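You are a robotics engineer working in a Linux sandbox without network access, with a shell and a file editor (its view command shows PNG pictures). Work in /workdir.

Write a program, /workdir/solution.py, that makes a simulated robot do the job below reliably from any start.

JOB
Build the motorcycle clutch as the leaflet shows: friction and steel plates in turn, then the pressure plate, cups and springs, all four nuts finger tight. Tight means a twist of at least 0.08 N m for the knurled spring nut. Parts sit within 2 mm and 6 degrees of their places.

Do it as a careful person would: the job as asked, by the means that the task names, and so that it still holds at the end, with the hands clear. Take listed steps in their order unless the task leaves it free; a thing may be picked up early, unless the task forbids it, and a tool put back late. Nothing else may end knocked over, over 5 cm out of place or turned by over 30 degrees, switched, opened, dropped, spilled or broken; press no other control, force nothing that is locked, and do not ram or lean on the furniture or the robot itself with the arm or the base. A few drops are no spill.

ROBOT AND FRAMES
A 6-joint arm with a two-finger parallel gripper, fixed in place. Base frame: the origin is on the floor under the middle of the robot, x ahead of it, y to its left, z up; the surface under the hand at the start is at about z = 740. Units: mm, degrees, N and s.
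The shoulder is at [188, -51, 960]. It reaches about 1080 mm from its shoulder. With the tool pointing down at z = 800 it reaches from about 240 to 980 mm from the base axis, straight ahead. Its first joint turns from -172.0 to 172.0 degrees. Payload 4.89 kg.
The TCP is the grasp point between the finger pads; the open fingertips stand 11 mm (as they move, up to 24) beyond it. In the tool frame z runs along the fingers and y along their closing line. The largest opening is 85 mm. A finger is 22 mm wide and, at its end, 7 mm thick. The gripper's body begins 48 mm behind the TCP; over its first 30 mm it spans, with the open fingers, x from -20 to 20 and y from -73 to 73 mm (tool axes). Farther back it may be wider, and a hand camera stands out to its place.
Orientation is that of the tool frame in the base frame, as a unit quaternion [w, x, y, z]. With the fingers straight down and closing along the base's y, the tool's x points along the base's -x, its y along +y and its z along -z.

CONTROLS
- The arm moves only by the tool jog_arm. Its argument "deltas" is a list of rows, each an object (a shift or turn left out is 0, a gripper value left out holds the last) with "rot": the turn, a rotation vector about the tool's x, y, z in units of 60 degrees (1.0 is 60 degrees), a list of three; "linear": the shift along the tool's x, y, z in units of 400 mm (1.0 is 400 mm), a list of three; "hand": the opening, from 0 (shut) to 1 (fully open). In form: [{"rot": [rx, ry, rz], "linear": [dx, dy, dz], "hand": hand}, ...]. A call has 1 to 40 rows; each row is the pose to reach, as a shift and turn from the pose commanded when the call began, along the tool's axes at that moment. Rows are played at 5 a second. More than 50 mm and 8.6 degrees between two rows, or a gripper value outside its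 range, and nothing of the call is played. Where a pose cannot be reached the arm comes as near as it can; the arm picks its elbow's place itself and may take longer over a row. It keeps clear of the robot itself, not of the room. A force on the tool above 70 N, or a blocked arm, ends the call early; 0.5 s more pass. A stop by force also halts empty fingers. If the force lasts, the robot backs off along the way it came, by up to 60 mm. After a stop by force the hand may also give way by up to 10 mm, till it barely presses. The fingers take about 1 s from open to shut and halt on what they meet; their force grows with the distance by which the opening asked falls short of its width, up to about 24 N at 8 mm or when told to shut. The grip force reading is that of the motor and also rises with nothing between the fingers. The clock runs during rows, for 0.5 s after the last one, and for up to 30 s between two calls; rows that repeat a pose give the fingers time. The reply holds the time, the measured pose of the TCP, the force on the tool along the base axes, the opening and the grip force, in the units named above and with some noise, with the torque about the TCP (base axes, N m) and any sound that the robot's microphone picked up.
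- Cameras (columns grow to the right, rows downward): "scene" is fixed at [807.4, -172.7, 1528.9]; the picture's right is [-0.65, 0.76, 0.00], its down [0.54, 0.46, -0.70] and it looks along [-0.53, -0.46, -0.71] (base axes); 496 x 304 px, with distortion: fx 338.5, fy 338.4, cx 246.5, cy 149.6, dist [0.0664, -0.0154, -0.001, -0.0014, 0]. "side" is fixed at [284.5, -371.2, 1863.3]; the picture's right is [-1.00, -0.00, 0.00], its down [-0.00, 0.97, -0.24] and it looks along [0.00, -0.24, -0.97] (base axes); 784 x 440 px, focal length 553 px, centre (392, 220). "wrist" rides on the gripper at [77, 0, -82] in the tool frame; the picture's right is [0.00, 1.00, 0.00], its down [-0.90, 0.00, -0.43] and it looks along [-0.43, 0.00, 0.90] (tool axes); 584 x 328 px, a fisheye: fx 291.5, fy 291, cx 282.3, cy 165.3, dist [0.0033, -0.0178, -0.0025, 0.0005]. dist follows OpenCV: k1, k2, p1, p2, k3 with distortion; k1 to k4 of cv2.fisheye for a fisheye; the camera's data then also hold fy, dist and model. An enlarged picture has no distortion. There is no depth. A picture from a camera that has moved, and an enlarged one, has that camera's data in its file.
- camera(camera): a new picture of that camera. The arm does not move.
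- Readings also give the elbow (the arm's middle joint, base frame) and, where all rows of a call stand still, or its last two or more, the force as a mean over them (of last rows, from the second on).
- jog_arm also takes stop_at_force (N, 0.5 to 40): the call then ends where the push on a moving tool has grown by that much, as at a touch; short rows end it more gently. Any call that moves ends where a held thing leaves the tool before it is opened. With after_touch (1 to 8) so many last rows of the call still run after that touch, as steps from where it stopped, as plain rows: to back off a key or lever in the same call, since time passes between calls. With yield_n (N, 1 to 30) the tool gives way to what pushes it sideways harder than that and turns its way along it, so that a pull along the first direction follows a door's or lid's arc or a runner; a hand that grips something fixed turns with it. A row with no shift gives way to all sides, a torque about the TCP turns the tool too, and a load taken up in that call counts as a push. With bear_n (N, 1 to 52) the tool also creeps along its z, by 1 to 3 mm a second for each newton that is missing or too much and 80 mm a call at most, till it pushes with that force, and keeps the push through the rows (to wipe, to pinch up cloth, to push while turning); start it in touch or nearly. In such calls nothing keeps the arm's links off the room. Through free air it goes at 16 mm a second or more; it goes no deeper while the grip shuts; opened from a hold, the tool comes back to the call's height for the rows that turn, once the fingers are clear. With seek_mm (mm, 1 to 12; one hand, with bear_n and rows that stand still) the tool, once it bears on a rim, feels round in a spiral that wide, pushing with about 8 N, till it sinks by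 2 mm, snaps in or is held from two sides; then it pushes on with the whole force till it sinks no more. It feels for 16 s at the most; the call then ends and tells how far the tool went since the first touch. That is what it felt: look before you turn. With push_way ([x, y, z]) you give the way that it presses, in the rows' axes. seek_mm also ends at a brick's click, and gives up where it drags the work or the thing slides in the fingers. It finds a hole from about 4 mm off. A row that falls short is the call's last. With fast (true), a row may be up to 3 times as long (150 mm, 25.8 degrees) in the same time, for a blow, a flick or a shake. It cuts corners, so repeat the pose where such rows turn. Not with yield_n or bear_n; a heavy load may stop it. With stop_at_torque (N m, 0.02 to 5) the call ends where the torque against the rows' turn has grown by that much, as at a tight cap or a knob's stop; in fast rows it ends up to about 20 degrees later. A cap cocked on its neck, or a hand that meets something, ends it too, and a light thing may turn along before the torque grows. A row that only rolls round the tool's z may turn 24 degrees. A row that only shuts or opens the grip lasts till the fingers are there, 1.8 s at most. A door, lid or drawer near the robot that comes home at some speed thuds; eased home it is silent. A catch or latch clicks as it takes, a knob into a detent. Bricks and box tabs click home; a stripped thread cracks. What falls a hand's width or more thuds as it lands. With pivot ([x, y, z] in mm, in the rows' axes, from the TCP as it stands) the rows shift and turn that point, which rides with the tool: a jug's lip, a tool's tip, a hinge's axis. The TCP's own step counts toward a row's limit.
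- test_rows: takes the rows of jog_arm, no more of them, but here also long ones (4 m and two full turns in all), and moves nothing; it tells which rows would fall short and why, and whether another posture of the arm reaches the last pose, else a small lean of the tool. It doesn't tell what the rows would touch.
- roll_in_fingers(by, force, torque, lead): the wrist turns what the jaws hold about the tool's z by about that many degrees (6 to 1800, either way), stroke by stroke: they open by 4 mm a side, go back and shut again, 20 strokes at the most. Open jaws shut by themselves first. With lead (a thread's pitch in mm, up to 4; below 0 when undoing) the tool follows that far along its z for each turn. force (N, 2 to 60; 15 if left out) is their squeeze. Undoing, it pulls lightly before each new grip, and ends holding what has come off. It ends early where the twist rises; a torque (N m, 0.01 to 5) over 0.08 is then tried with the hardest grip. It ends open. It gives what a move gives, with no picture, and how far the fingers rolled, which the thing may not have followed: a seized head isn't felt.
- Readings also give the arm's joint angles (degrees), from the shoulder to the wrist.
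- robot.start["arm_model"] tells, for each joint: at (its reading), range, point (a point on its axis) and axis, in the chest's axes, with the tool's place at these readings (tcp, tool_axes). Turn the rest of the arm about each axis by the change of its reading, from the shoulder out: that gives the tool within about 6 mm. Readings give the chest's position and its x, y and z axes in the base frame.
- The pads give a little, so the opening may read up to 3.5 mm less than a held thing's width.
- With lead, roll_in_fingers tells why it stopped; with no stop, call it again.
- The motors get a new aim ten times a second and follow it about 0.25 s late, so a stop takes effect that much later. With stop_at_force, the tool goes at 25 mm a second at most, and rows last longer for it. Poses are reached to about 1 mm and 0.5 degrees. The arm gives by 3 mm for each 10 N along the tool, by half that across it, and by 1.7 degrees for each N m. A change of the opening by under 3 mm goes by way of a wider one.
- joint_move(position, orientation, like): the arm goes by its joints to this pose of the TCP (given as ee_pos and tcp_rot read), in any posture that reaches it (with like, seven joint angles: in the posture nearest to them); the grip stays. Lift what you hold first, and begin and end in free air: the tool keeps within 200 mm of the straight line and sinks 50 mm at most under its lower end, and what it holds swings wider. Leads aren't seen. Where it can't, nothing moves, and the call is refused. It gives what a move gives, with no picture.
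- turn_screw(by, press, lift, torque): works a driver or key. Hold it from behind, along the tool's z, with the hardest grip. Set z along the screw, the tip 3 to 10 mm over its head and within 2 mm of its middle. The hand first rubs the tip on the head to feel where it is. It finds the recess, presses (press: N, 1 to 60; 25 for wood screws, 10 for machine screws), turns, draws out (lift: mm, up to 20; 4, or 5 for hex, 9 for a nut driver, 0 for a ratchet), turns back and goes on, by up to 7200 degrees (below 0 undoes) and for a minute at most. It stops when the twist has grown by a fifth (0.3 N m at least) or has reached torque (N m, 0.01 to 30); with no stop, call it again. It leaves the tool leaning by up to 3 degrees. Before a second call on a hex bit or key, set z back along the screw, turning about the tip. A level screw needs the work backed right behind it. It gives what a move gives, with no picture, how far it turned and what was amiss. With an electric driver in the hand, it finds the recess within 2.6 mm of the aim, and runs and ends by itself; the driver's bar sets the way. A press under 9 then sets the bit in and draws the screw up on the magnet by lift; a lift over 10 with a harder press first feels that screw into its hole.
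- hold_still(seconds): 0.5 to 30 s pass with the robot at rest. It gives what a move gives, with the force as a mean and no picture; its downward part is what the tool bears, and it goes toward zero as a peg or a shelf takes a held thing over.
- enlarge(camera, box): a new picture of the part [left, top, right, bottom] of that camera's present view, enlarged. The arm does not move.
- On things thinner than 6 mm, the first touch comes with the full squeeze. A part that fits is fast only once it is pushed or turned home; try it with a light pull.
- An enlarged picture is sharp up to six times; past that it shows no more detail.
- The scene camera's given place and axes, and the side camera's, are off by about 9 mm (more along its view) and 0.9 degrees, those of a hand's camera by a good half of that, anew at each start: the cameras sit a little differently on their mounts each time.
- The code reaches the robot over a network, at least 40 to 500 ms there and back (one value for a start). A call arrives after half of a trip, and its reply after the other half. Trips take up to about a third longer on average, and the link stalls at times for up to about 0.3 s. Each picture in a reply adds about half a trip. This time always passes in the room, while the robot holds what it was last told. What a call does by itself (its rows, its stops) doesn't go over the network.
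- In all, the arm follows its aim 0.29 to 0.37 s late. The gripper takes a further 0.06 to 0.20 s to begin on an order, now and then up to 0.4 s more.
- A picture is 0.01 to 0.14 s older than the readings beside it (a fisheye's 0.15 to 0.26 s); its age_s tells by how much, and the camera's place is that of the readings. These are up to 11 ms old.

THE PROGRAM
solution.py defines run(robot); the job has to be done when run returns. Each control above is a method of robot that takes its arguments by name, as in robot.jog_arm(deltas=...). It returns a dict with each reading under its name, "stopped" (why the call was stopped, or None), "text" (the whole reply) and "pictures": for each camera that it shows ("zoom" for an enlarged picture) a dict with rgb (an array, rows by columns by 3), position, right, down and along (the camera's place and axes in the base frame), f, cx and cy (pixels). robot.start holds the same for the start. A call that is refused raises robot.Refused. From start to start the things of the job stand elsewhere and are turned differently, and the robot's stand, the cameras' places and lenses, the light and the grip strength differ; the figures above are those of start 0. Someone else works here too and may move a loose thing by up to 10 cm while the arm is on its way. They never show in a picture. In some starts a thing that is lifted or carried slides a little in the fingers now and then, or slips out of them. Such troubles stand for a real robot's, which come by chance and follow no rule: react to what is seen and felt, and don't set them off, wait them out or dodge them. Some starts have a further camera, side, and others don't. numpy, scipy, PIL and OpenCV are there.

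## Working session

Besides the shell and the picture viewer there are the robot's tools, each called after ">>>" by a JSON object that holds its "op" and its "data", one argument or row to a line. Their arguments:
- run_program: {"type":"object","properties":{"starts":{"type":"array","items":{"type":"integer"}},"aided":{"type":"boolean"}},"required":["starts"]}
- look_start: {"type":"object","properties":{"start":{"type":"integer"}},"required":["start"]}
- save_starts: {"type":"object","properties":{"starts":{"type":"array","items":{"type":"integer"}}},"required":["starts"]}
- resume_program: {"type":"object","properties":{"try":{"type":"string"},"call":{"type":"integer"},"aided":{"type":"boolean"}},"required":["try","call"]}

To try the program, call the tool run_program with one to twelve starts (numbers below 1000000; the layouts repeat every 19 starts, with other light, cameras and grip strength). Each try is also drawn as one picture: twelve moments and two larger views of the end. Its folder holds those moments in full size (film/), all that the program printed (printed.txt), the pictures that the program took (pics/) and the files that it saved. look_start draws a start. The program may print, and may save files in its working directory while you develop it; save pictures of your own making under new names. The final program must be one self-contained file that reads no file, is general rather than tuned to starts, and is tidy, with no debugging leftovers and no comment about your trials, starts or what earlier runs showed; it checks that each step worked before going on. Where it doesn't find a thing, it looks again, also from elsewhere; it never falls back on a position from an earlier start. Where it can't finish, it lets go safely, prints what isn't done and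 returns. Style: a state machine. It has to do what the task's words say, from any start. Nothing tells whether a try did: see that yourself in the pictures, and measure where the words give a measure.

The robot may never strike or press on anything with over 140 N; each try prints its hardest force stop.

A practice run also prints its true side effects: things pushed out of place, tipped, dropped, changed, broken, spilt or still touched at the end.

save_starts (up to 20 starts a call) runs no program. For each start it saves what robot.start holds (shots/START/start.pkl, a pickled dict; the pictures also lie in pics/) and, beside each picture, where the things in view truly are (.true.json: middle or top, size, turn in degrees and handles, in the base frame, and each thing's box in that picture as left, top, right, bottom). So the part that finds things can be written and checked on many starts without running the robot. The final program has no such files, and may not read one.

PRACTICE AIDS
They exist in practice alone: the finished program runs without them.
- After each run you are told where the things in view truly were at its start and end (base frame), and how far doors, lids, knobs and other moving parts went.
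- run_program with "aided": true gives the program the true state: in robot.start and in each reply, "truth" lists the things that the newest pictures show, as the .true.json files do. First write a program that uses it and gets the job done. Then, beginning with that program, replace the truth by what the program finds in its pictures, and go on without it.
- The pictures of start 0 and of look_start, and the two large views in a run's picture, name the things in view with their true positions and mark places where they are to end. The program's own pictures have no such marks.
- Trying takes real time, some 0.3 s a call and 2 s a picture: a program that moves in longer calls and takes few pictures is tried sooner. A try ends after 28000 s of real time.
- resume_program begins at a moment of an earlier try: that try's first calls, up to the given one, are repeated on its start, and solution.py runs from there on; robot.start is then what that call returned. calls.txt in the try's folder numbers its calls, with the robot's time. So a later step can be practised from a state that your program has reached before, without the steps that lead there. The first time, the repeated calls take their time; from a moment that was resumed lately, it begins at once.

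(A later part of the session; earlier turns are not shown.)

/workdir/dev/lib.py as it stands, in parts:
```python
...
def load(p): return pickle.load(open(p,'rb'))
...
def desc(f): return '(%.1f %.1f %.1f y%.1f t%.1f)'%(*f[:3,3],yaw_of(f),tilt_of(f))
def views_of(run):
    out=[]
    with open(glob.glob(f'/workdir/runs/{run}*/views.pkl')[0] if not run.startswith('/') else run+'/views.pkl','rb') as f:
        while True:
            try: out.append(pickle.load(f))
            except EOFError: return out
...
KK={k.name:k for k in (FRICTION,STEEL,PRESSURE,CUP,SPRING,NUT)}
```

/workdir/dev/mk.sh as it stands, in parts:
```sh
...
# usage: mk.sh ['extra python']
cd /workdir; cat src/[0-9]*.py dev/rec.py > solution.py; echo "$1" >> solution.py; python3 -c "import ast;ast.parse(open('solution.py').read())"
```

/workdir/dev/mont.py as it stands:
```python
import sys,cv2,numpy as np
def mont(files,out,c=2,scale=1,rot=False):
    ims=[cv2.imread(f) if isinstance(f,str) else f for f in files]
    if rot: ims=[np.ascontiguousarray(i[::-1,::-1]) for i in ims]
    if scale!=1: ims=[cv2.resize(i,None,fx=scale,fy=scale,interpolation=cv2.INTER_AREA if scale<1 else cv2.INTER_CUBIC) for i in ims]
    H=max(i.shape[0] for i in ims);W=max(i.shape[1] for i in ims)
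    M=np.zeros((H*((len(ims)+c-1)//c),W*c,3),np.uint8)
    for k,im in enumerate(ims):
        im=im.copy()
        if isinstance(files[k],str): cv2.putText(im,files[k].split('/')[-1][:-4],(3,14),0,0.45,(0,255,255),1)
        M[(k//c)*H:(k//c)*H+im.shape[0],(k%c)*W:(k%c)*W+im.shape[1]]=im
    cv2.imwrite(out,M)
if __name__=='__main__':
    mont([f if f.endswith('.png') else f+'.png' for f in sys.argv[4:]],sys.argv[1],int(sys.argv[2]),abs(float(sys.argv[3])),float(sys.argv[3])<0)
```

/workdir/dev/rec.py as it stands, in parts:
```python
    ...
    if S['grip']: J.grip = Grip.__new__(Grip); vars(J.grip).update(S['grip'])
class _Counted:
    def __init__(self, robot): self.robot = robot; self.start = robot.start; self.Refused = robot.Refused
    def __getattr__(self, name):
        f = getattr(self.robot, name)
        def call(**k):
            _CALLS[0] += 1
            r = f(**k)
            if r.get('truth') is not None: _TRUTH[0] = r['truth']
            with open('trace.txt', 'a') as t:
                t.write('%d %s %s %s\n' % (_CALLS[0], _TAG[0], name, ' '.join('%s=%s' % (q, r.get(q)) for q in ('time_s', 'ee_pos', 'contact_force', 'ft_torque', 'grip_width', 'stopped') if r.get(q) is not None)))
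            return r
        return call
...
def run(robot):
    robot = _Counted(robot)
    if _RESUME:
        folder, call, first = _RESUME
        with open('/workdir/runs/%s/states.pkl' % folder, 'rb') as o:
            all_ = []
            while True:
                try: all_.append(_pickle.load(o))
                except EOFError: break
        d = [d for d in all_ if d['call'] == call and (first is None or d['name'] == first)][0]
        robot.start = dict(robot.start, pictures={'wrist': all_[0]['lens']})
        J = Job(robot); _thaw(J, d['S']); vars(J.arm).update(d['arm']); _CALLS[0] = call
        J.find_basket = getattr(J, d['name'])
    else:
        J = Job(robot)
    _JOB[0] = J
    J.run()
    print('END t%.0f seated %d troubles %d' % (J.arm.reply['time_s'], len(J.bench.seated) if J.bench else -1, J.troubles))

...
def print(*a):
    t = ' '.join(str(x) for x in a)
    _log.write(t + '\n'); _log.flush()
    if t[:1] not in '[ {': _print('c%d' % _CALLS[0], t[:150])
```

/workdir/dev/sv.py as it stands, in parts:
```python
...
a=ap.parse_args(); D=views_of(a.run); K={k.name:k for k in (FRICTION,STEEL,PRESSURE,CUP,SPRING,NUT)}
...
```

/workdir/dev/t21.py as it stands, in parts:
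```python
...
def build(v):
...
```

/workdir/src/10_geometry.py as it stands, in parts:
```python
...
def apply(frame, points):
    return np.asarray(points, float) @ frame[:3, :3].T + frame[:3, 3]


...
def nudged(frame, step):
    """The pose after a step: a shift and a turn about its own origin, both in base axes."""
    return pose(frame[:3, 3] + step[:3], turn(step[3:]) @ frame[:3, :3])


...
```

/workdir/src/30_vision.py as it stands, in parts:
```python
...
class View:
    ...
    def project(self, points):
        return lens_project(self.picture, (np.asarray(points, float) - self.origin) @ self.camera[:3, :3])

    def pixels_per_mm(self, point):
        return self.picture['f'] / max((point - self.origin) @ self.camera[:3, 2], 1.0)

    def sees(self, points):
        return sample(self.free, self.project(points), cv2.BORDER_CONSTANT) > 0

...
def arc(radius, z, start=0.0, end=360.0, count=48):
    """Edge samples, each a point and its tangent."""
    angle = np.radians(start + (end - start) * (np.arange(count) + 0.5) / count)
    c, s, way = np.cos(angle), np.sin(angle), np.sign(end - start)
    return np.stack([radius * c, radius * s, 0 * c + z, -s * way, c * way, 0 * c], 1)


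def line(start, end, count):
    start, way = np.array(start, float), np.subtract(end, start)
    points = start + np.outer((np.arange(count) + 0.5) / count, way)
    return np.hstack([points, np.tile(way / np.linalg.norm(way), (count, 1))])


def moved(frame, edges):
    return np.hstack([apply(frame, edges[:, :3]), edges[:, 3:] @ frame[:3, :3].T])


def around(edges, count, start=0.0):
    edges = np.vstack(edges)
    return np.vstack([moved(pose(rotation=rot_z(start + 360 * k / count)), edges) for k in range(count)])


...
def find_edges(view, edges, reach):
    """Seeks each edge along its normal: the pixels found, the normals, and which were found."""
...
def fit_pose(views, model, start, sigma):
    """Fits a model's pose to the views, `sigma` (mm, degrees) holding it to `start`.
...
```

```bash
cd /workdir; python3 - <<'E'
import re
s=open('dev/rec.py').read()
s=s.replace("""            _CALLS[0] += 1
            r = f(**k)""","""            _CALLS[0] += 1
            if _CALLS[0] > _CAP or _time.time() - _T0 > _WALL: raise _Cap()
            r = f(**k)""")
s=s.replace("class _Counted:","class _Cap(BaseException): pass\n_CAP = 1300; _WALL = 6000; _T0 = _time.time()\nclass _Counted:")
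s=s.replace("    J.run()\n","    try: J.run()\n    except _Cap: print('CAPPED')\n")
open('dev/rec.py','w').write(s)
s=open('dev/lib.py').read()
s=s.replace("def views_of(run):","def views_of(run,most=400):").replace("""        while True:
            try: out.append(pickle.load(f))
            except EOFError: return out
def mkview""","""        while len(out)<most:
            try: out.append(pickle.load(f))
            except EOFError: break
    return out
def mkview""")
open('dev/lib.py','w').write(s)
E
for s in 1 2 3 4 7 8; do ls runs/017_start$s | tr '\n' ' '; echo; done; cat dev/t21.py; cat dev/sv.py; cat dev/t17.py; grep -n "sits" runs/017_start4/log.txt | head -20
```

```text
lens.ok log.txt pics printed.txt solution.py states.pkl trace.txt views.pkl 
lens.ok log.txt pics printed.txt solution.py states.pkl trace.txt views.pkl 
lens.ok log.txt pics printed.txt solution.py states.pkl trace.txt views.pkl 
calls.txt film film.png lens.ok log.txt pics printed.txt solution.py states.pkl trace.txt views.pkl 
calls.txt film film.png lens.ok log.txt pics printed.txt solution.py states.pkl trace.txt views.pkl 
calls.txt film film.png lens.ok log.txt pics printed.txt solution.py states.pkl trace.txt views.pkl 
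from lib import *
P0=dict(wall_in=65.0,wall_in_z=32.2,wall_out=70.1,wall_out_z=32.2,spl=49.0,spl_z=32.2,hub_in=42.5,hub_z=55.1,groove=45.3,groove_z=55.1,
  so_r=70.1,so_h=7.3,si_r=65.0,si_h=7.3,sp_r=49.0,sp_h=5.45,sf_h=7.3,sf_z=32.0,boss=5.5,boss_z=47.8,stud=1.8,stud_z=81.6,circle=30.9)
N=list(P0)
def build(v):
    p=dict(zip(N,v)); G=[]
    G.append(('wall_in',around([arc(p['wall_in'],p['wall_in_z'],8,37,8)],8)))
    G.append(('wall_out',around([arc(p['wall_out'],p['wall_out_z'],-4.5,4.5,3)],8)))
    G.append(('spl',around([arc(p['spl'],p['spl_z'],8.5,36.5,6)],8)))
    G.append(('hub',around([arc(p['hub_in'],p['hub_z'],0,45,8)],8)))
    G.append(('groove',around([arc(p['groove'],p['groove_z'],-4,4,2)],8)))
    for n,(lo,hi,c) in dict(so=(35,55,4),si=(35,55,4),sp=(35,51,3)).items():
        x=np.sqrt(p[n+'_r']**2-p[n+'_h']**2)
        G.append((n,around([line((x,s*p[n+'_h'],lo),(x,s*p[n+'_h'],hi),c) for s in(-1,1)],8)))
    G.append(('sf',around([line((65.5,s*p['sf_h'],p['sf_z']),(69,s*p['sf_h'],p['sf_z']),2) for s in(-1,1)],8)))
    G.append(('boss',arc(p['boss'],p['boss_z'],count=16)))
    G.append(('stud',around([arc(p['stud'],p['stud_z'],count=8)+[p['circle'],0,0,0,0,0]],4,45)))
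    return np.vstack([g for _,g in G]),np.concatenate([[n]*len(g) for n,g in G])
v0=np.array(list(P0.values())); E0,names=build(v0)
runs=['016_start0','016_start6','016_start16','016_start13']; data=[]; x0=[v0]
for r,run in enumerate(runs):
    D=views_of(run); d1=[d for d in D if d['tag']=='survey'][0]; F=d1['state']['bench']['frame']; err=d1['error']
    x0.append(np.r_[err[:3,3],turn_vector(err[:3,:3]),F[:3,3],yaw_of(F),0])
    for d in [d for d in D if d['tag']=='calibrate']:
        v=mkview(d,err); eye=apply(inverse(F),v.origin); way=eye-E0[:,:3]; way/=np.linalg.norm(way,axis=1,keepdims=True)
        ok=~inside_basket(E0[:,None,:3]+way[:,None]*np.arange(0.9,110,0.9)[None,:,None]).any(1); ok&=v.sees(apply(F,E0[:,:3]))
        t,n,f=find_edges(v,moved(F,E0[ok]),2.5); idx=np.nonzero(ok)[0][f]
        data.append((r,v,idx,t[f],n[f]))
x0=np.concatenate(x0); K=len(N); FREE_F=float(sys.argv[1])
def res(x,split=False):
    E,_=build(x[:K]); out=[]
    for r,v,idx,t,n in data:
        q=x[K+11*r:K+11*r+11]; L=apply(inverse(v.given@pose(q[:3],turn(q[3:6])))@pose(q[6:9],rot_z(q[9])),E[idx,:3])
        L=L*[1+q[10]/100,1+q[10]/100,1]
        out.append(((lens_project(v.picture,L)-t)*n).sum(1))
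    if split: return np.concatenate(out)
    return np.concatenate(out+[(x[:K]-v0)/1.0]+[x[K+10::11]/FREE_F,(x[K+8::11]-740)*30])
R=least_squares(res,x0,loss='cauchy',f_scale=0.5,x_scale='jac',max_nfev=15)
print({n:round(float(a),2) for n,a in zip(N,R.x)})
print(R.x[K:].reshape(-1,11))
nm=np.concatenate([names[d[2]] for d in data]); r0=res(x0,True); r1=res(R.x,True)
for n in np.unique(nm): print(n,(nm==n).sum(),'%.2f -> %.2f'%(np.median(abs(r0[nm==n])),np.median(abs(r1[nm==n]))),end=' | ')
print(np.median(abs(r0)),np.median(abs(r1)))
# show views: sv.py run n1 n2 ... [-c cols] ; draws the state's models
from lib import *
import argparse
ap=argparse.ArgumentParser(); ap.add_argument('run'); ap.add_argument('n',nargs='+',type=int); ap.add_argument('-c',type=int,default=2); ap.add_argument('-s',type=float,default=1); ap.add_argument('-m',action='store_true'); ap.add_argument('-o',default='/workdir/v/a.png')
a=ap.parse_args(); D=views_of(a.run); K={k.name:k for k in (FRICTION,STEEL,PRESSURE,CUP,SPRING,NUT)}
ims=[]
for n in a.n:
    d=D[n]; v=mkview(d); im=bgr(v).copy()
    if a.m and d['state']:
        for p in d['state']['loose']:
            draw(v,moved(p['frame'],facing_edges(v,K[p['kind']],p['frame'])),im)
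        h=d['state']['job'].get('held')
        if h is not None:
            f=v.tool@h; draw(v,moved(f,facing_edges(v,K[d['state']['part']['kind']],f)),im,(255,0,255))
    ims.append(label(im,'%d %s t%.0f'%(d['n'],d['tag'],d['t'])))
tile(ims,a.o,a.c,a.s)
from lib import *
import time
def tp(d):
    p=Part(KK[d['kind']],d['frame']); return p
def thaw(S):
    B=Bench(S['bench']['frame']); vars(B).update(S['bench']); B.loose=[tp(d) for d in S['loose']]; B.seated=[tp(d) for d in S['seated']]; B.rails=S['rails']; B.vacated=S['vacated']; return B
if __name__=='__main__':
    S=states_of('014_start0')
    s=[s for s in S if s['name']=='inspect'][-3]; B=thaw(s['S'])
    print(desc(B.frame),[(p.kind.name,p.middle.round(),desc(inverse(B.frame)@p.frame)) for p in B.loose])
    s0=[s for s in S if s['name']=='choose'][0]; print([desc(inverse(B.frame)@d['frame']) for d in s0['S']['loose'] if d['kind']=='nut'])
    p=B.loose[0]
    for lean in (-48,-35,-20,-10,0,10,20,35,48):
        F=np.array([p.frame@c@pinch(lean,3.5,18.4) for c in p.kind.contacts()])
        print(lean,reach_margin(F).max().round(),np.minimum(reach_margin(F),reach_margin([shifted(f,45*UP) for f in F])).max().round(),arm_coordinates(F[reach_margin(F).argmax()]).round())
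    print(pickle.load(open('/workdir/shots/0/start.pkl','rb'))['arm_model'])
16:   sits friction plate (-0.6 0.0 0.8 y0.1 t0.3) a0.82 c1.00
27:   sits steel plate (-0.2 -0.5 0.8 y0.1 t0.5) a0.62 c1.00
37:   sits friction plate (0.0 0.1 0.9 y0.1 t0.3) a0.82 c1.00
57:   sits steel plate (0.2 -0.1 1.3 y0.4 t0.3) a0.68 c1.00
67:   sits friction plate (-0.5 0.0 1.0 y-0.2 t0.2) a0.92 c1.00
93:   sits steel plate (0.3 0.3 1.6 y-0.2 t0.3) a0.94 c1.00
94:   sits steel plate (0.3 0.4 1.6 y-0.1 t0.3) a0.94 c1.00
104:   sits friction plate (0.6 0.4 1.3 y0.1 t0.2) a0.93 c1.00
115:   sits pressure plate (0.3 -0.1 1.4 y0.0 t0.1) a0.93 c1.00
```

```bash
cd /workdir; python3 - <<'E'
import pickle,os,shutil
for s in (1,2,3,4,7,8):
    p=f'runs/017_start{s}/views.pkl'
    with open(p,'rb') as f:
        n=0
        while n<400:
            try: pickle.load(f); n+=1
            except EOFError: break
        at=f.tell()
    os.truncate(p,at); shutil.rmtree(f'runs/017_start{s}/pics',ignore_errors=True)
    shutil.rmtree(f'runs/017_start{s}/.link',ignore_errors=True)
    print(s,n,at>>20)
E
du -sh runs; ls runs | tr '\n' ' '; sed -n 1,135p runs/017_start4/log.txt | cut -c1-170 | sed -n 1,30p;  sed -n 105,135p runs/017_start4/log.txt | cut -c1-170
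```

```text
1 400 196
2 400 179
3 400 193
4 360 177
7 400 186
8 400 184
2.6G	runs
002_start0 003_start0 004_start0 005_start0 006_start0 007_start0 008_start0 009_start0 010_start19 010_start21 010_start25 010_start26 011_start13 011_start16 011_start5 012_start13 013_start13 014_start0 014_start13 014_start16 014_start5 014_start6 015_start13 015_start5 016_start0 016_start13 016_start16 016_start6 017_start1 017_start2 017_start3 017_start4 017_start7 017_start8 [c0 t0] find_basket 
    fit locate_basket v0 d [-0.8   0.83  4.3 ] [-0.4 -0.1  0. ] a0.95
[c3 t4] calibrate 
   calibrated 12 0.3930101644327049 (205.0 -689.9 739.9 y-0.1 t0.0)
[c27 t41] survey 
[c39 t59] choose cup[-12, 123] ste[-190, -7] spr[-87, 84] fri[190, -7] spr[57, -100] fri[360, -6] fri[350, 189] fri[189, 163] nut[75, 112] cup[75, 167] cup[-36, 247] nut[
[c39 t59] inspect #0 friction plate (189.8 -6.8 13.9 y41.0 t0.3)
[c41 t79] pick lean 0 sq 1 open 31.7 low 0
    fit pick v20 d [-0.08  0.05 -0.74] [-0.1 -0.4 -0.1] a0.74
[c50 t96] carry 
    fit see_held v21 d [-0.21 -0.07 -0.19] [-0.1  0.5 -0.8] a0.90
[c54 t101] insert 
    fit see_held v22 d [-0.01  0.02  0.11] [-0.1  0.   0. ] a0.89
   release [ 0.13 -0.37 -0.27  0.04  0.04  0.27]
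[c87 t149] check 
   sits friction plate (-0.6 0.0 0.8 y0.1 t0.3) a0.82 c1.00
[c90 t152] inspect #1 steel plate (-190.1 -6.9 13.8 y43.1 t0.4)
[c92 t155] pick lean 0 sq 1 open 28.4 low 0
    fit pick v25 d [ 0.19 -0.01  0.49] [-0.1 -0.1 -0. ] a1.00
[c102 t172] carry 
    fit see_held v26 d [ 0.19  0.18 -0.22] [-0.1  0.2  0. ] a0.94
[c106 t178] insert 
    fit see_held v27 d [-0.02  0.03  0.13] [ 0.1 -0.1 -0. ] a0.95
   release [ 0.07 -0.06  0.2   0.07 -0.01 -0.17]
  inject [0.81 1.02 0.  ]
[c127 t208] check 
   sits steel plate (-0.2 -0.5 0.8 y0.1 t0.5) a0.62 c1.00
[c130 t211] inspect #2 friction plate (189.1 163.4 13.9 y0.0 t0.2)
[c132 t214] pick lean 0 sq 1 open 31.7 low 0
    fit pick v30 d [-0.07 -0.03 -0.52] [ 0.  -0.2  0. ] a0.86
[c323 t512] inspect #7 pressure plate (-190.0 -7.0 14.3 y43.0 t0.0)
[c325 t515] pick lean 0 sq 1 open 30.7 low 0
    fit pick v68 d [-0.25  0.03 -0.37] [-0.1 -0.1 -0. ] a0.90
[c330 t525] carry 
    fit see_held v69 d [-0.08  0.16 -0.04] [-0.2  0.2  0.1] a0.90
[c334 t531] insert 
    fit see_held v70 d [-0.   -0.01 -0.02] [ 0.  -0.1 -0. ] a0.94
   lowered True [-0.64  0.07  1.02] [0.  0.5 1.8]
   release [-0.22 -0.04  1.11 -0.02  0.14  0.01]
[c352 t558] check 
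   sits pressure plate (0.3 -0.1 1.4 y0.0 t0.1) a0.93 c1.00
[c355 t561] inspect #8 cup (-11.7 122.8 -0.0 y0.1 t0.1)
[c357 t563] pick lean 10 sq 0 open 38.0 low 0
    fit pick v73 d [ 0.15 -0.03  0.58] [-0.3 -0.1  0. ] a0.85
[c363 t586] carry 
    fit see_held v74 d [0.2  0.12 0.44] [-0.  0.  0.] a0.73
    fit see_held v74 d [-0.01  0.15  0.66] [-0.1 -0.1  0. ] a0.76
    fit see_held v74 d [-0.15  0.17  0.81] [-0.1 -0.2  0.1] a0.80
[c367 t591] set_aside 
    fit see_held v75 d [-0.06  0.03  0.04] [-0. -0.  0.] a0.82
   lowered True [0.67 0.6  0.15] [-0.7 -0.4  0.4]
[c371 t598] inspect #8 cup (0.0 130.0 0.0 y0.0 t0.0)
[c374 t602] pick lean 10 sq 0 open 38.0 low 0
    fit pick v77 d [0.1  0.05 0.56] [-0.2  0.1 -0. ] a0.83
[c382 t630] carry 
    fit see_held v78 d [ 0.07  0.2  -0.1 ] [0.  0.1 0. ] a0.78
    fit see_held v78 d [ 0.09  0.24 -0.14] [-0.1  0.1 -0. ] a0.80
    fit see_held v78 d [ 0.06  0.3  -0.14] [-0.3  0.  -0. ] a0.81
[c386 t634] set_aside 
    fit see_held v79 d [ 0.03 -0.09 -0.01] [0.3 0.1 0. ] a0.86
   lowered True [ 0.35 -0.25  0.51] [ 0.5 -0.3 -0.4]
```

```bash
cd /workdir; cat > dev/t25.py <<'E'
from lib import *
def fri(p):
    G=[('out',around([arc(p['out'],p['out_z'],2,13,3)],24)),('in',around([arc(p['in'],p['in_z'],2,13,2)],24)),
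       ('gr',around([line((53,s*p['gr'],4.0),(62,s*p['gr'],4.0),2) for s in(-1,1)],24)),
       ('tab',around([line((p['tab'],-5.5,p['tab_z']),(p['tab'],5.5,p['tab_z']),4)],8)),
       ('ts',around([line((65,s*p['ts'],p['tab_z']),(69.5,s*p['ts'],p['tab_z']),3) for s in(-1,1)],8))]
    return G
def ste(p):
    return [('out',around([arc(p['out'],p['out_z'],0,45,11)],8)),('in',around([arc(p['in'],p['in_z'],7,38,7)],8)),
       ('tab',around([line((p['tab'],-4,p['in_z']),(p['tab'],4,p['in_z']),5)],8)),
       ('ts',around([line((47,s*p['ts'],p['in_z']),(49.6,s*p['ts'],p['in_z']),3) for s in(-1,1)],8))]
def pre(p):
    return [('out',arc(p['out'],p['out_z'],count=96)),('hole',around([arc(p['hole'],p['hole_z'],count=24)+[p['circle'],0,0,0,0,0]],4,45))]
M={'friction plate':(fri,{'out':63.2,'out_z':4,'in':51.2,'in_z':4,'gr':0.9,'tab':69.8,'tab_z':3.6,'ts':6.5}),
   'steel plate':(ste,{'out':62.95,'out_z':1.1,'in':50.1,'in_z':1.1,'tab':46.4,'ts':4.5}),
   'pressure plate':(pre,{'out':62.6,'out_z':4.2,'hole':10.85,'hole_z':4.2,'circle':31.0})}
name=sys.argv[1]; build,P0=M[name]; kind=KK[name]; N=list(P0); v0=np.array(list(P0.values()),float)
def model(v):
    G=build(dict(zip(N,v))); return np.vstack([g for _,g in G]),np.concatenate([[n]*len(g) for n,g in G])
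E0,names=model(v0); inst=[]
for s in (1,2,3,4,7,8):
    D=views_of('017_start%d'%s,110)
    for i,d in enumerate(D):
        S=d['state']
        if not S or not S['part'] or S['part']['kind']!=name: continue
        if d['tag']=='pick' and D[i-1]['tag']=='inspect':
            vs=[mkview(D[i-1]),mkview(d)]; f,a=fit_pose(vs,kind,S['part']['frame'],kind.sigma)
            if a>0.6: inst.append(('loose',f,vs,S['bench']['z']))
        if d['tag']=='check':
            v=mkview(d); seat=S['job']['place']; f,a=fit_pose([v],kind,seat,kind.seat_sigma)
            if a>0.75 and abs(f[2,3]-seat[2,3])<2: inst.append(('seat',f,[v],seat[2,3]))
data=[]
for k,(t,f,vs,z) in enumerate(inst):
    for v in vs:
        ok=v.sees(apply(f,E0[:,:3])); tg,n,fd=find_edges(v,moved(f,E0[ok]),max(1.5,0.5*v.pixels_per_mm(f[:3,3]))); idx=np.nonzero(ok)[0][fd]
        data.append((k,v,idx,tg[fd],n[fd]))
K=len(N); x0=np.r_[v0,13.0,np.zeros(6*len(inst))]
def res(x,split=False):
    E,_=model(x[:K]); out=[]; F=[nudged(i[1],x[K+1+6*k:K+7+6*k]) for k,i in enumerate(inst)]
    for k,v,idx,t,n in data: out.append(((v.project(apply(F[k],E[idx,:3]))-t)*n).sum(1)/max(1,v.pixels_per_mm(F[k][:3,3])/3))
    if split: return np.concatenate(out),F
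    zs=[(f[2,3]-i[3]-(x[K] if i[0]=='loose' else 0))*8 for f,i in zip(F,inst)]
    return np.concatenate(out+[(x[:K]-v0)/1.0,zs])
R=least_squares(res,x0,loss='soft_l1',f_scale=0.5,x_scale='jac',max_nfev=12)
print(name,len(inst),{n:round(float(a),2) for n,a in zip(N+['rail'],R.x)})
nm=np.concatenate([names[d[2]] for d in data]); r0,_=res(x0,True); r1,F=res(R.x,True)
for n in np.unique(nm): print(n,(nm==n).sum(),'%.2f -> %.2f'%(np.median(abs(r0[nm==n])),np.median(abs(r1[nm==n]))),end=' | ')
print(); print('seat dz',np.array([f[2,3]-i[3] for f,i in zip(F,inst) if i[0]=='seat'])); print('loose z',np.array([f[2,3]-i[3] for f,i in zip(F,inst) if i[0]=='loose']))
E
cd dev; (time python3 t25.py 'friction plate' > /tmp/a.txt 2>&1) 2>&1 | grep real & (python3 t25.py 'steel plate'; python3 t25.py 'pressure plate'); wait; cat /tmp/a.txt
```

```text
steel plate 35 {'out': 62.9, 'out_z': 1.2, 'in': 50.06, 'in_z': 1.12, 'tab': 46.34, 'ts': 4.45, 'rail': 14.27}
in 3034 0.18 -> 0.17 | out 4728 0.18 -> 0.18 | tab 2121 0.23 -> 0.19 | ts 2601 0.23 -> 0.19 | 
seat dz [1.58 1.44 1.69 1.41 1.68 1.63 1.42 1.7  1.65 1.49]
loose z [14.47 14.21 14.07 14.38 14.26 13.82 14.53 14.11 14.34 14.05 14.2  14.31 14.35 14.5  14.41 14.4  14.45 14.25 14.24 14.2  14.2  14.45 14.5  14.03 14.4 ]
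pressure plate 18 {'out': 62.81, 'out_z': 4.86, 'hole': 10.99, 'hole_z': 4.69, 'circle': 30.98, 'rail': 13.5}
hole 2587 0.33 -> 0.18 | out 2566 0.19 -> 0.16 | 
seat dz [ 0.04 -0.12 -0.04  0.17  0.01  0.05]
loose z [15.01 12.65 13.64 12.68 14.77 12.41 14.92 12.46 14.24 12.68 15.2  12.26]
real	1m17.510s
friction plate 50 {'out': 63.34, 'out_z': 4.4, 'in': 51.37, 'in_z': 4.0, 'gr': 0.91, 'tab': 70.13, 'tab_z': 3.78, 'ts': 6.52, 'rail': 12.83}
gr 6672 0.21 -> 0.19 | in 3298 0.48 -> 0.35 | out 5032 0.27 -> 0.29 | tab 2240 0.42 -> 0.20 | ts 3338 0.20 -> 0.16 | 
seat dz [-0.06  0.06  0.4   0.59  0.06  0.58  0.48  0.37 -0.22  0.62  0.24  0.54 -0.01  0.13  0.24  0.53 -0.06 -0.03 -0.    0.76 -0.06  0.56  0.5   0.53]
loose z [13.23 13.37 13.33 13.02 12.91 12.89 12.41 12.79 13.11 12.91 12.86 12.66 12.7  12.75 12.96 12.25 12.4  12.84 12.48 14.43 12.77 12.62 12.82 12.83 12.88 11.12]
```

```bash
cd /workdir; for r in runs/014_* runs/017_*; do echo "== $r"; f=$r/log.txt; [ -f $f ] || f=$r/printed.txt; grep -v -E '^(\[|  |\{)' $f | cut -c1-110 | uniq -c | head -9; done
```

```text
== runs/014_start0
      1 carry: stopped in row 7: the held thing left the tool; the commanded pose is now the measured one
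     40 inspect: no grip fits the nut
      1 END t1700 seated 19 troubles 41
== runs/014_start13
      1 check: the steel plate does not sit in its place
     40 inspect: no grip fits the steel plate
      1 END t973 seated 1 troubles 41
== runs/014_start16
      1 find_basket: the basket is not in sight
      4 insert: the cup does not go down to its place
      1 check: the spring does not sit in its place
      1 END t1557 seated 20 troubles 6
== runs/014_start5
      1 check: the steel plate does not sit in its place
     40 inspect: no grip fits the steel plate
      1 END t898 seated 1 troubles 41
== runs/014_start6
      1 find_basket: the basket is not in sight
      1 carry: stopped in row 8: the held thing left the tool; the commanded pose is now the measured one
      7 carry: no route
      3 insert: the cup does not go down to its place
      1 END t1734 seated 20 troubles 12
== runs/017_start1
      1 pick: the fingers hold 0.1 mm, not a cup
      1 inspect: no grip fits the cup
      1 pick: the fingers hold 0.0 mm, not a cup
      1 inspect: no grip fits the cup
== runs/017_start2
== runs/017_start3
      1 inspect: no grip fits the cup
== runs/017_start4
      1 carry: stopped in row 4: the held thing left the tool; the commanded pose is now the measured one
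      1 pick: the cup is not where it was
      2 inspect: no grip fits the cup
      1 carry: the cup slipped out
      1 inspect: no grip fits the cup
      1 pick: the fingers hold 0.0 mm, not a cup
      1 carry: stopped in row 4: the held thing left the tool; the commanded pose is now the measured one
      1 carry: the cup slipped out
      1 pick: the fingers hold 0.3 mm, not a cup
== runs/017_start7
      1 carry: the steel plate slipped out
      1 carry: stopped in row 8: the held thing left the tool; the commanded pose is now the measured one
      1 pick: the fingers hold 0.1 mm, not a cup
      2 pick: the fingers hold 0.0 mm, not a cup
      1 set_aside: stopped in row 5: the held thing left the tool; the commanded pose is now the measured one
      1 pick: the fingers hold 20.4 mm, not a cup
      2 pick: the fingers hold 0.0 mm, not a cup
      1 carry: stopped in row 4: the held thing left the tool; the commanded pose is now the measured one
      3 inspect: no grip fits the cup
== runs/017_start8
      1 inspect: no grip fits the cup
      1 pick: the fingers hold 0.0 mm, not a cup
      2 inspect: no grip fits the cup
      1 pick: the fingers hold 0.0 mm, not a cup
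      1 inspect: no grip fits the cup
      1 pick: the fingers hold 0.1 mm, not a cup
      1 set_aside: stopped in row 5: the held thing left the tool; the commanded pose is now the measured one
      4 inspect: no grip fits the cup
      4 pick: the fingers hold 0.0 mm, not a cup
```

```bash
cd /workdir; grep -n -B6 -A14 -m2 -E "slipped out|left the tool" runs/017_start7/log.txt | cut -c1-200; echo ======; grep -n -B6 -A40 -m1 -E "slipped out|left the tool" runs/017_start4/log.txt | cut -c1-160
```

```text
44-    fit see_held v37 d [0.01 0.02 0.02] [-0.1  0.1 -0. ] a0.95
45-   lowered True [-1.01  0.26  0.73] [0.5 1.  3. ]
46-[c121 t214] inspect #3 steel plate (-189.8 -6.6 13.9 y-2.0 t0.3)
47-[c124 t219] pick lean 0 sq 1 open 28.4 low 0
48-    fit pick v39 d [0.21 0.02 0.46] [-0.1 -0.3  0.1] a0.84
49-[c129 t230] carry 
50:carry: the steel plate slipped out
51-[c131 t233] recover 
52-[c131 t233] search 
53-[c133 t235] inspect #3 steel plate (-189.8 0.5 13.5 y-47.1 t0.4)
54-[c135 t245] pick lean 0 sq 1 open 28.4 low 0
55-    fit pick v42 d [-0.08 -0.11  0.55] [ 0.2 -0.3  0. ] a0.81
56-[c141 t257] carry 
57-    fit see_held v43 d [-0.   -0.1  -0.01] [-0.  -0.3 -0.1] a0.84
58-[c145 t262] insert 
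59-    fit see_held v44 d [ 0.   -0.06  0.05] [ 0.1 -0.   0. ] a0.85
60-   release [-0.29 -0.17 -0.41  0.05  0.09 -0.39]
61-[c166 t295] check 
62-   sits steel plate (-0.4 0.1 4.7 y0.8 t4.0) a0.53 c1.00
63-   sits steel plate (-0.6 0.5 1.5 y0.3 t0.1) a0.65 c1.00
64-[c171 t300] inspect #4 friction plate (358.7 -7.1 13.7 y-3.0 t0.1)
65-[c173 t304] pick lean 10 sq 0 open 31.7 low 0
66-    fit pick v48 d [ 0.24  0.46 -1.12] [-0.3 -0.1  0.1] a0.85
67-[c178 t314] carry 
68:carry: stopped in row 8: the held thing left the tool; the commanded pose is now the measured one
69-[c181 t319] recover 
70-[c181 t319] search 
71-[c183 t321] inspect #4 friction plate (292.1 62.2 15.5 y-43.4 t2.7)
72-[c185 t332] pick lean 3 sq 1 open 31.7 low 0
73-    fit pick v51 d [ 0.23  0.2  -0.69] [-0.2  0.   0. ] a0.99
74-[c193 t348] carry 
75-    fit see_held v52 d [ 0.02  0.08 -0.42] [-0.4 -0.  -0. ] a0.87
76-[c197 t354] insert 
77-    fit see_held v53 d [-0.03 -0.02 -0.05] [0. 0. 0.] a0.87
78-   release [ 0.09 -0.14  0.34 -0.17 -0.05  0.03]
79-[c201 t360] check 
80-   sits friction plate (0.4 0.1 0.7 y-0.2 t0.3) a0.87 c1.00
81-[c204 t363] inspect #5 steel plate (-343.3 148.6 13.8 y-39.4 t0.0)
82-[c206 t366] pick lean 0 sq 1 open 28.4 low 0
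======
162-    fit see_held v91 d [ 0.01  0.07 -0.07] [-0.  -0.1 -0. ] a0.83
163-   lowered True [-0.91  0.21  0.75] [ 0.7 -0.8  2.6]
164-[c441 t764] inspect #8 cup (0.0 130.0 0.0 y0.0 t0.0)
165-[c444 t768] pick lean 10 sq 0 open 38.0 low 0
166-    fit pick v93 d [0.11 0.   0.68] [-0.1  0.1 -0. ] a0.86
167-[c450 t794] carry 
168:carry: stopped in row 4: the held thing left the tool; the commanded pose is now the measured one
169-[c452 t798] recover 
170-[c452 t798] search 
171-[c454 t799] inspect #8 cup (-39.1 27.0 69.6 y162.4 t82.7)
172-[c456 t815] pick lean 33 sq 0 open 38.0 low 0
173-    fit pick v96 d [ 0.06  0.67 -0.59] [-0.1 -0.3 -0. ] a0.26
174-pick: the cup is not where it was
175-[c458 t821] recover 
176-[c458 t821] inspect #8 cup (-39.1 27.0 69.6 y162.4 t82.7)
177-[c461 t824] inspect #8 cup (-48.3 72.8 9.6 y-58.6 t80.7)
178-inspect: no grip fits the cup
179-[c463 t827] recover 
180-[c463 t827] inspect #8 cup (52.9 70.0 9.9 y-124.5 t81.3)
181-inspect: no grip fits the cup
182-[c465 t833] recover 
183-[c465 t833] inspect #8 cup (9.3 139.1 0.1 y0.1 t0.1)
184-[c467 t838] pick lean 10 sq 0 open 38.0 low 0
185-    fit pick v101 d [-0.16  0.05  0.03] [ 0.3 -0.1 -0. ] a0.88
186-[c481 t875] carry 
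187-    fit see_held v102 d [ 0.18  0.25 -0.27] [ 0.3 -0.1  0. ] a0.85
188-[c485 t880] set_aside 
189-    fit see_held v103 d [ 0.21  0.02 -0.12] [-0.1 -0.1 -0. ] a0.83
190-   lowered True [-0.28  0.55  0.51] [-0.6  0.4  1.7]
191-[c489 t887] inspect #8 cup (0.0 160.0 0.0 y0.0 t0.0)
192-[c492 t891] pick lean 10 sq 0 open 38.0 low 0
193-    fit pick v105 d [-0.05  0.17  0.53] [ 0.1 -0.1 -0. ] a0.90
194-[c497 t913] carry 
195-carry: the cup slipped out
196-[c499 t916] recover 
197-[c499 t916] search 
198-[c501 t918] inspect #8 cup (-83.1 26.5 7.6 y-24.5 t78.8)
199-inspect: no grip fits the cup
200-[c503 t932] recover 
201-[c503 t932] inspect #8 cup (-74.6 142.7 0.0 y0.1 t0.1)
202-[c505 t936] pick lean 10 sq 0 open 38.0 low 0
203-    fit pick v109 d [-0.1   0.32  0.56] [-0.1 -0.1 -0. ] a0.87
204-[c510 t957] carry 
205-    fit see_held v110 d [0.17 0.31 0.04] [-0.1  0.  -0. ] a0.87
206-[c514 t962] set_aside 
207-    fit see_held v111 d [-0.03 -0.06 -0.07] [ 0.1 -0.1  0. ] a0.75
208-    fit see_held v111 d [-0.06 -0.11 -0.06] [ 0.2 -0.2  0. ] a0.73
```

```bash
cd /workdir; for s in 1 2 3 4 7 8; do echo "== $s  picks $(grep -c '\] carry' runs/017_start$s/log.txt) slips $(grep -c -E 'slipped out|left the tool' runs/017_start$s/log.txt)"; awk '/inspect #/{l=$0; t=$NF; gsub(/[t)]/,"",t); if (t+0>30) {print l; c=3} else c=0; next} c>0 && /^(pick|inspect|carry|set_aside|\[.*pick lean)/{print "      ",$0; c--}' runs/017_start$s/log.txt | cut -c1-120 | head -32; done
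```

```text
== 1  picks 274 slips 0
== 2  picks 289 slips 0
== 3  picks 309 slips 0
== 4  picks 77 slips 4
[c454 t799] inspect #8 cup (-39.1 27.0 69.6 y162.4 t82.7)
       [c456 t815] pick lean 33 sq 0 open 38.0 low 0
       pick: the cup is not where it was
[c458 t821] inspect #8 cup (-39.1 27.0 69.6 y162.4 t82.7)
[c461 t824] inspect #8 cup (-48.3 72.8 9.6 y-58.6 t80.7)
       inspect: no grip fits the cup
[c463 t827] inspect #8 cup (52.9 70.0 9.9 y-124.5 t81.3)
       inspect: no grip fits the cup
[c501 t918] inspect #8 cup (-83.1 26.5 7.6 y-24.5 t78.8)
       inspect: no grip fits the cup
[c1334 t2929] inspect #8 cup (-83.2 13.2 9.5 y-25.1 t79.7)
       inspect: no grip fits the cup
[c1556 t3482] inspect #8 cup (44.0 75.3 10.5 y-115.7 t80.4)
       inspect: no grip fits the cup
[c1558 t3515] inspect #8 cup (-48.7 73.6 9.6 y-58.6 t81.2)
       inspect: no grip fits the cup
[c1560 t3523] inspect #8 cup (128.6 211.5 8.4 y90.4 t81.7)
       [c1562 t3529] pick lean 37 sq 0 open 31.0 low 0
       pick: the cup is not where it was
[c1567 t3538] inspect #8 cup (-79.8 35.1 10.2 y-29.1 t78.5)
       inspect: no grip fits the cup
[c1569 t3570] inspect #8 cup (-83.2 13.2 9.5 y-25.1 t79.7)
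       inspect: no grip fits the cup
[c1660 t3895] inspect #8 cup (44.0 75.3 10.5 y-115.7 t80.4)
       inspect: no grip fits the cup
== 7  picks 93 slips 6
[c1698 t3602] inspect #8 cup (51.8 239.9 10.2 y-92.6 t89.4)
       [c1700 t3617] pick lean 39 sq 0 open 38.0 low 0
       pick: the fingers hold 20.4 mm, not a cup
[c1711 t3639] inspect #8 cup (137.9 212.0 9.6 y90.5 t87.7)
[c1821 t3923] inspect #8 cup (55.8 67.9 9.6 y-126.4 t81.8)
       inspect: no grip fits the cup
[c1823 t3938] inspect #8 cup (-66.5 54.9 9.6 y-42.4 t84.5)
       inspect: no grip fits the cup
[c1825 t3944] inspect #8 cup (67.9 57.6 10.4 y-135.1 t84.1)
       inspect: no grip fits the cup
[c1838 t3983] inspect #8 cup (55.8 67.9 9.6 y-126.4 t81.8)
       inspect: no grip fits the cup
[c1841 t3987] inspect #8 cup (67.9 57.6 10.4 y-135.1 t84.1)
       inspect: no grip fits the cup
[c1843 t3992] inspect #8 cup (-68.7 56.5 9.6 y-42.4 t84.4)
       inspect: no grip fits the cup
[c1845 t3998] inspect #8 cup (-38.6 301.7 10.6 y-172.6 t82.3)
[c1860 t4051] inspect #8 cup (35.1 80.6 10.2 y-109.2 t81.3)
       inspect: no grip fits the cup
[c1862 t4064] inspect #8 cup (21.0 122.6 20.1 y-113.5 t177.9)
       [c1864 t4072] pick lean 48 sq 0 open 32.2 low 0
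       pick: the cup is not where it was
[c1866 t4089] inspect #8 cup (-85.2 20.6 10.2 y-17.5 t81.8)
       inspect: no grip fits the cup
[c2029 t4491] inspect #8 cup (9.0 51.8 69.7 y71.6 t80.2)
[c2031 t4504] inspect #8 cup (-19.0 25.4 78.7 y-142.0 t179.5)
       [c2033 t4508] pick lean 45 sq 0 open 32.2 low 0
       pick: the cup is not where it was
[c2035 t4519] inspect #8 cup (-19.0 25.4 78.7 y-142.0 t179.5)
       [c2037 t4522] pick lean 45 sq 0 open 32.2 low 0
       pick: the cup is not where it was
[c2039 t4526] inspect #8 cup (-19.0 25.4 78.7 y-142.0 t179.5)
== 8  picks 150 slips 2
[c2645 t5352] inspect #8 cup (-54.6 61.9 9.2 y179.8 t81.3)
       inspect: no grip fits the cup
[c2647 t5366] inspect #8 cup (-139.9 211.6 10.8 y87.5 t82.9)
       inspect: no grip fits the cup
[c2649 t5371] inspect #8 cup (-54.6 61.9 9.2 y179.8 t81.3)
       inspect: no grip fits the cup
[c2651 t5376] inspect #8 cup (-165.8 211.8 9.4 y91.9 t81.0)
       inspect: no grip fits the cup
[c3435 t6961] inspect #8 cup (-49.1 73.8 9.4 y-62.9 t83.6)
       inspect: no grip fits the cup
[c3437 t6977] inspect #8 cup (54.2 58.8 10.9 y-0.1 t86.0)
       inspect: no grip fits the cup
[c3439 t6982] inspect #8 cup (77.4 39.8 10.0 y-150.0 t79.4)
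       inspect: no grip fits the cup
[c3441 t6988] inspect #8 cup (82.3 5.4 9.7 y-160.5 t81.4)
       inspect: no grip fits the cup
[c3443 t6995] inspect #8 cup (-49.1 73.8 9.4 y-62.9 t83.6)
       inspect: no grip fits the cup
[c3445 t7002] inspect #8 cup (54.2 58.8 10.9 y-0.1 t86.0)
[c3447 t7008] inspect #8 cup (77.4 39.8 10.0 y-150.0 t79.4)
       inspect: no grip fits the cup
[c3449 t7012] inspect #8 cup (82.3 5.4 9.7 y-160.5 t81.4)
       inspect: no grip fits the cup
```

```bash
cd /workdir/dev; python3 sv.py 017_start4 94 95 96 97 98 106 -c 2 -s 1 -m; python3 -c "
import cv2; print(cv2.imread('/workdir/v/a.png').shape)"
```

```text
(1752, 1168, 3)
```

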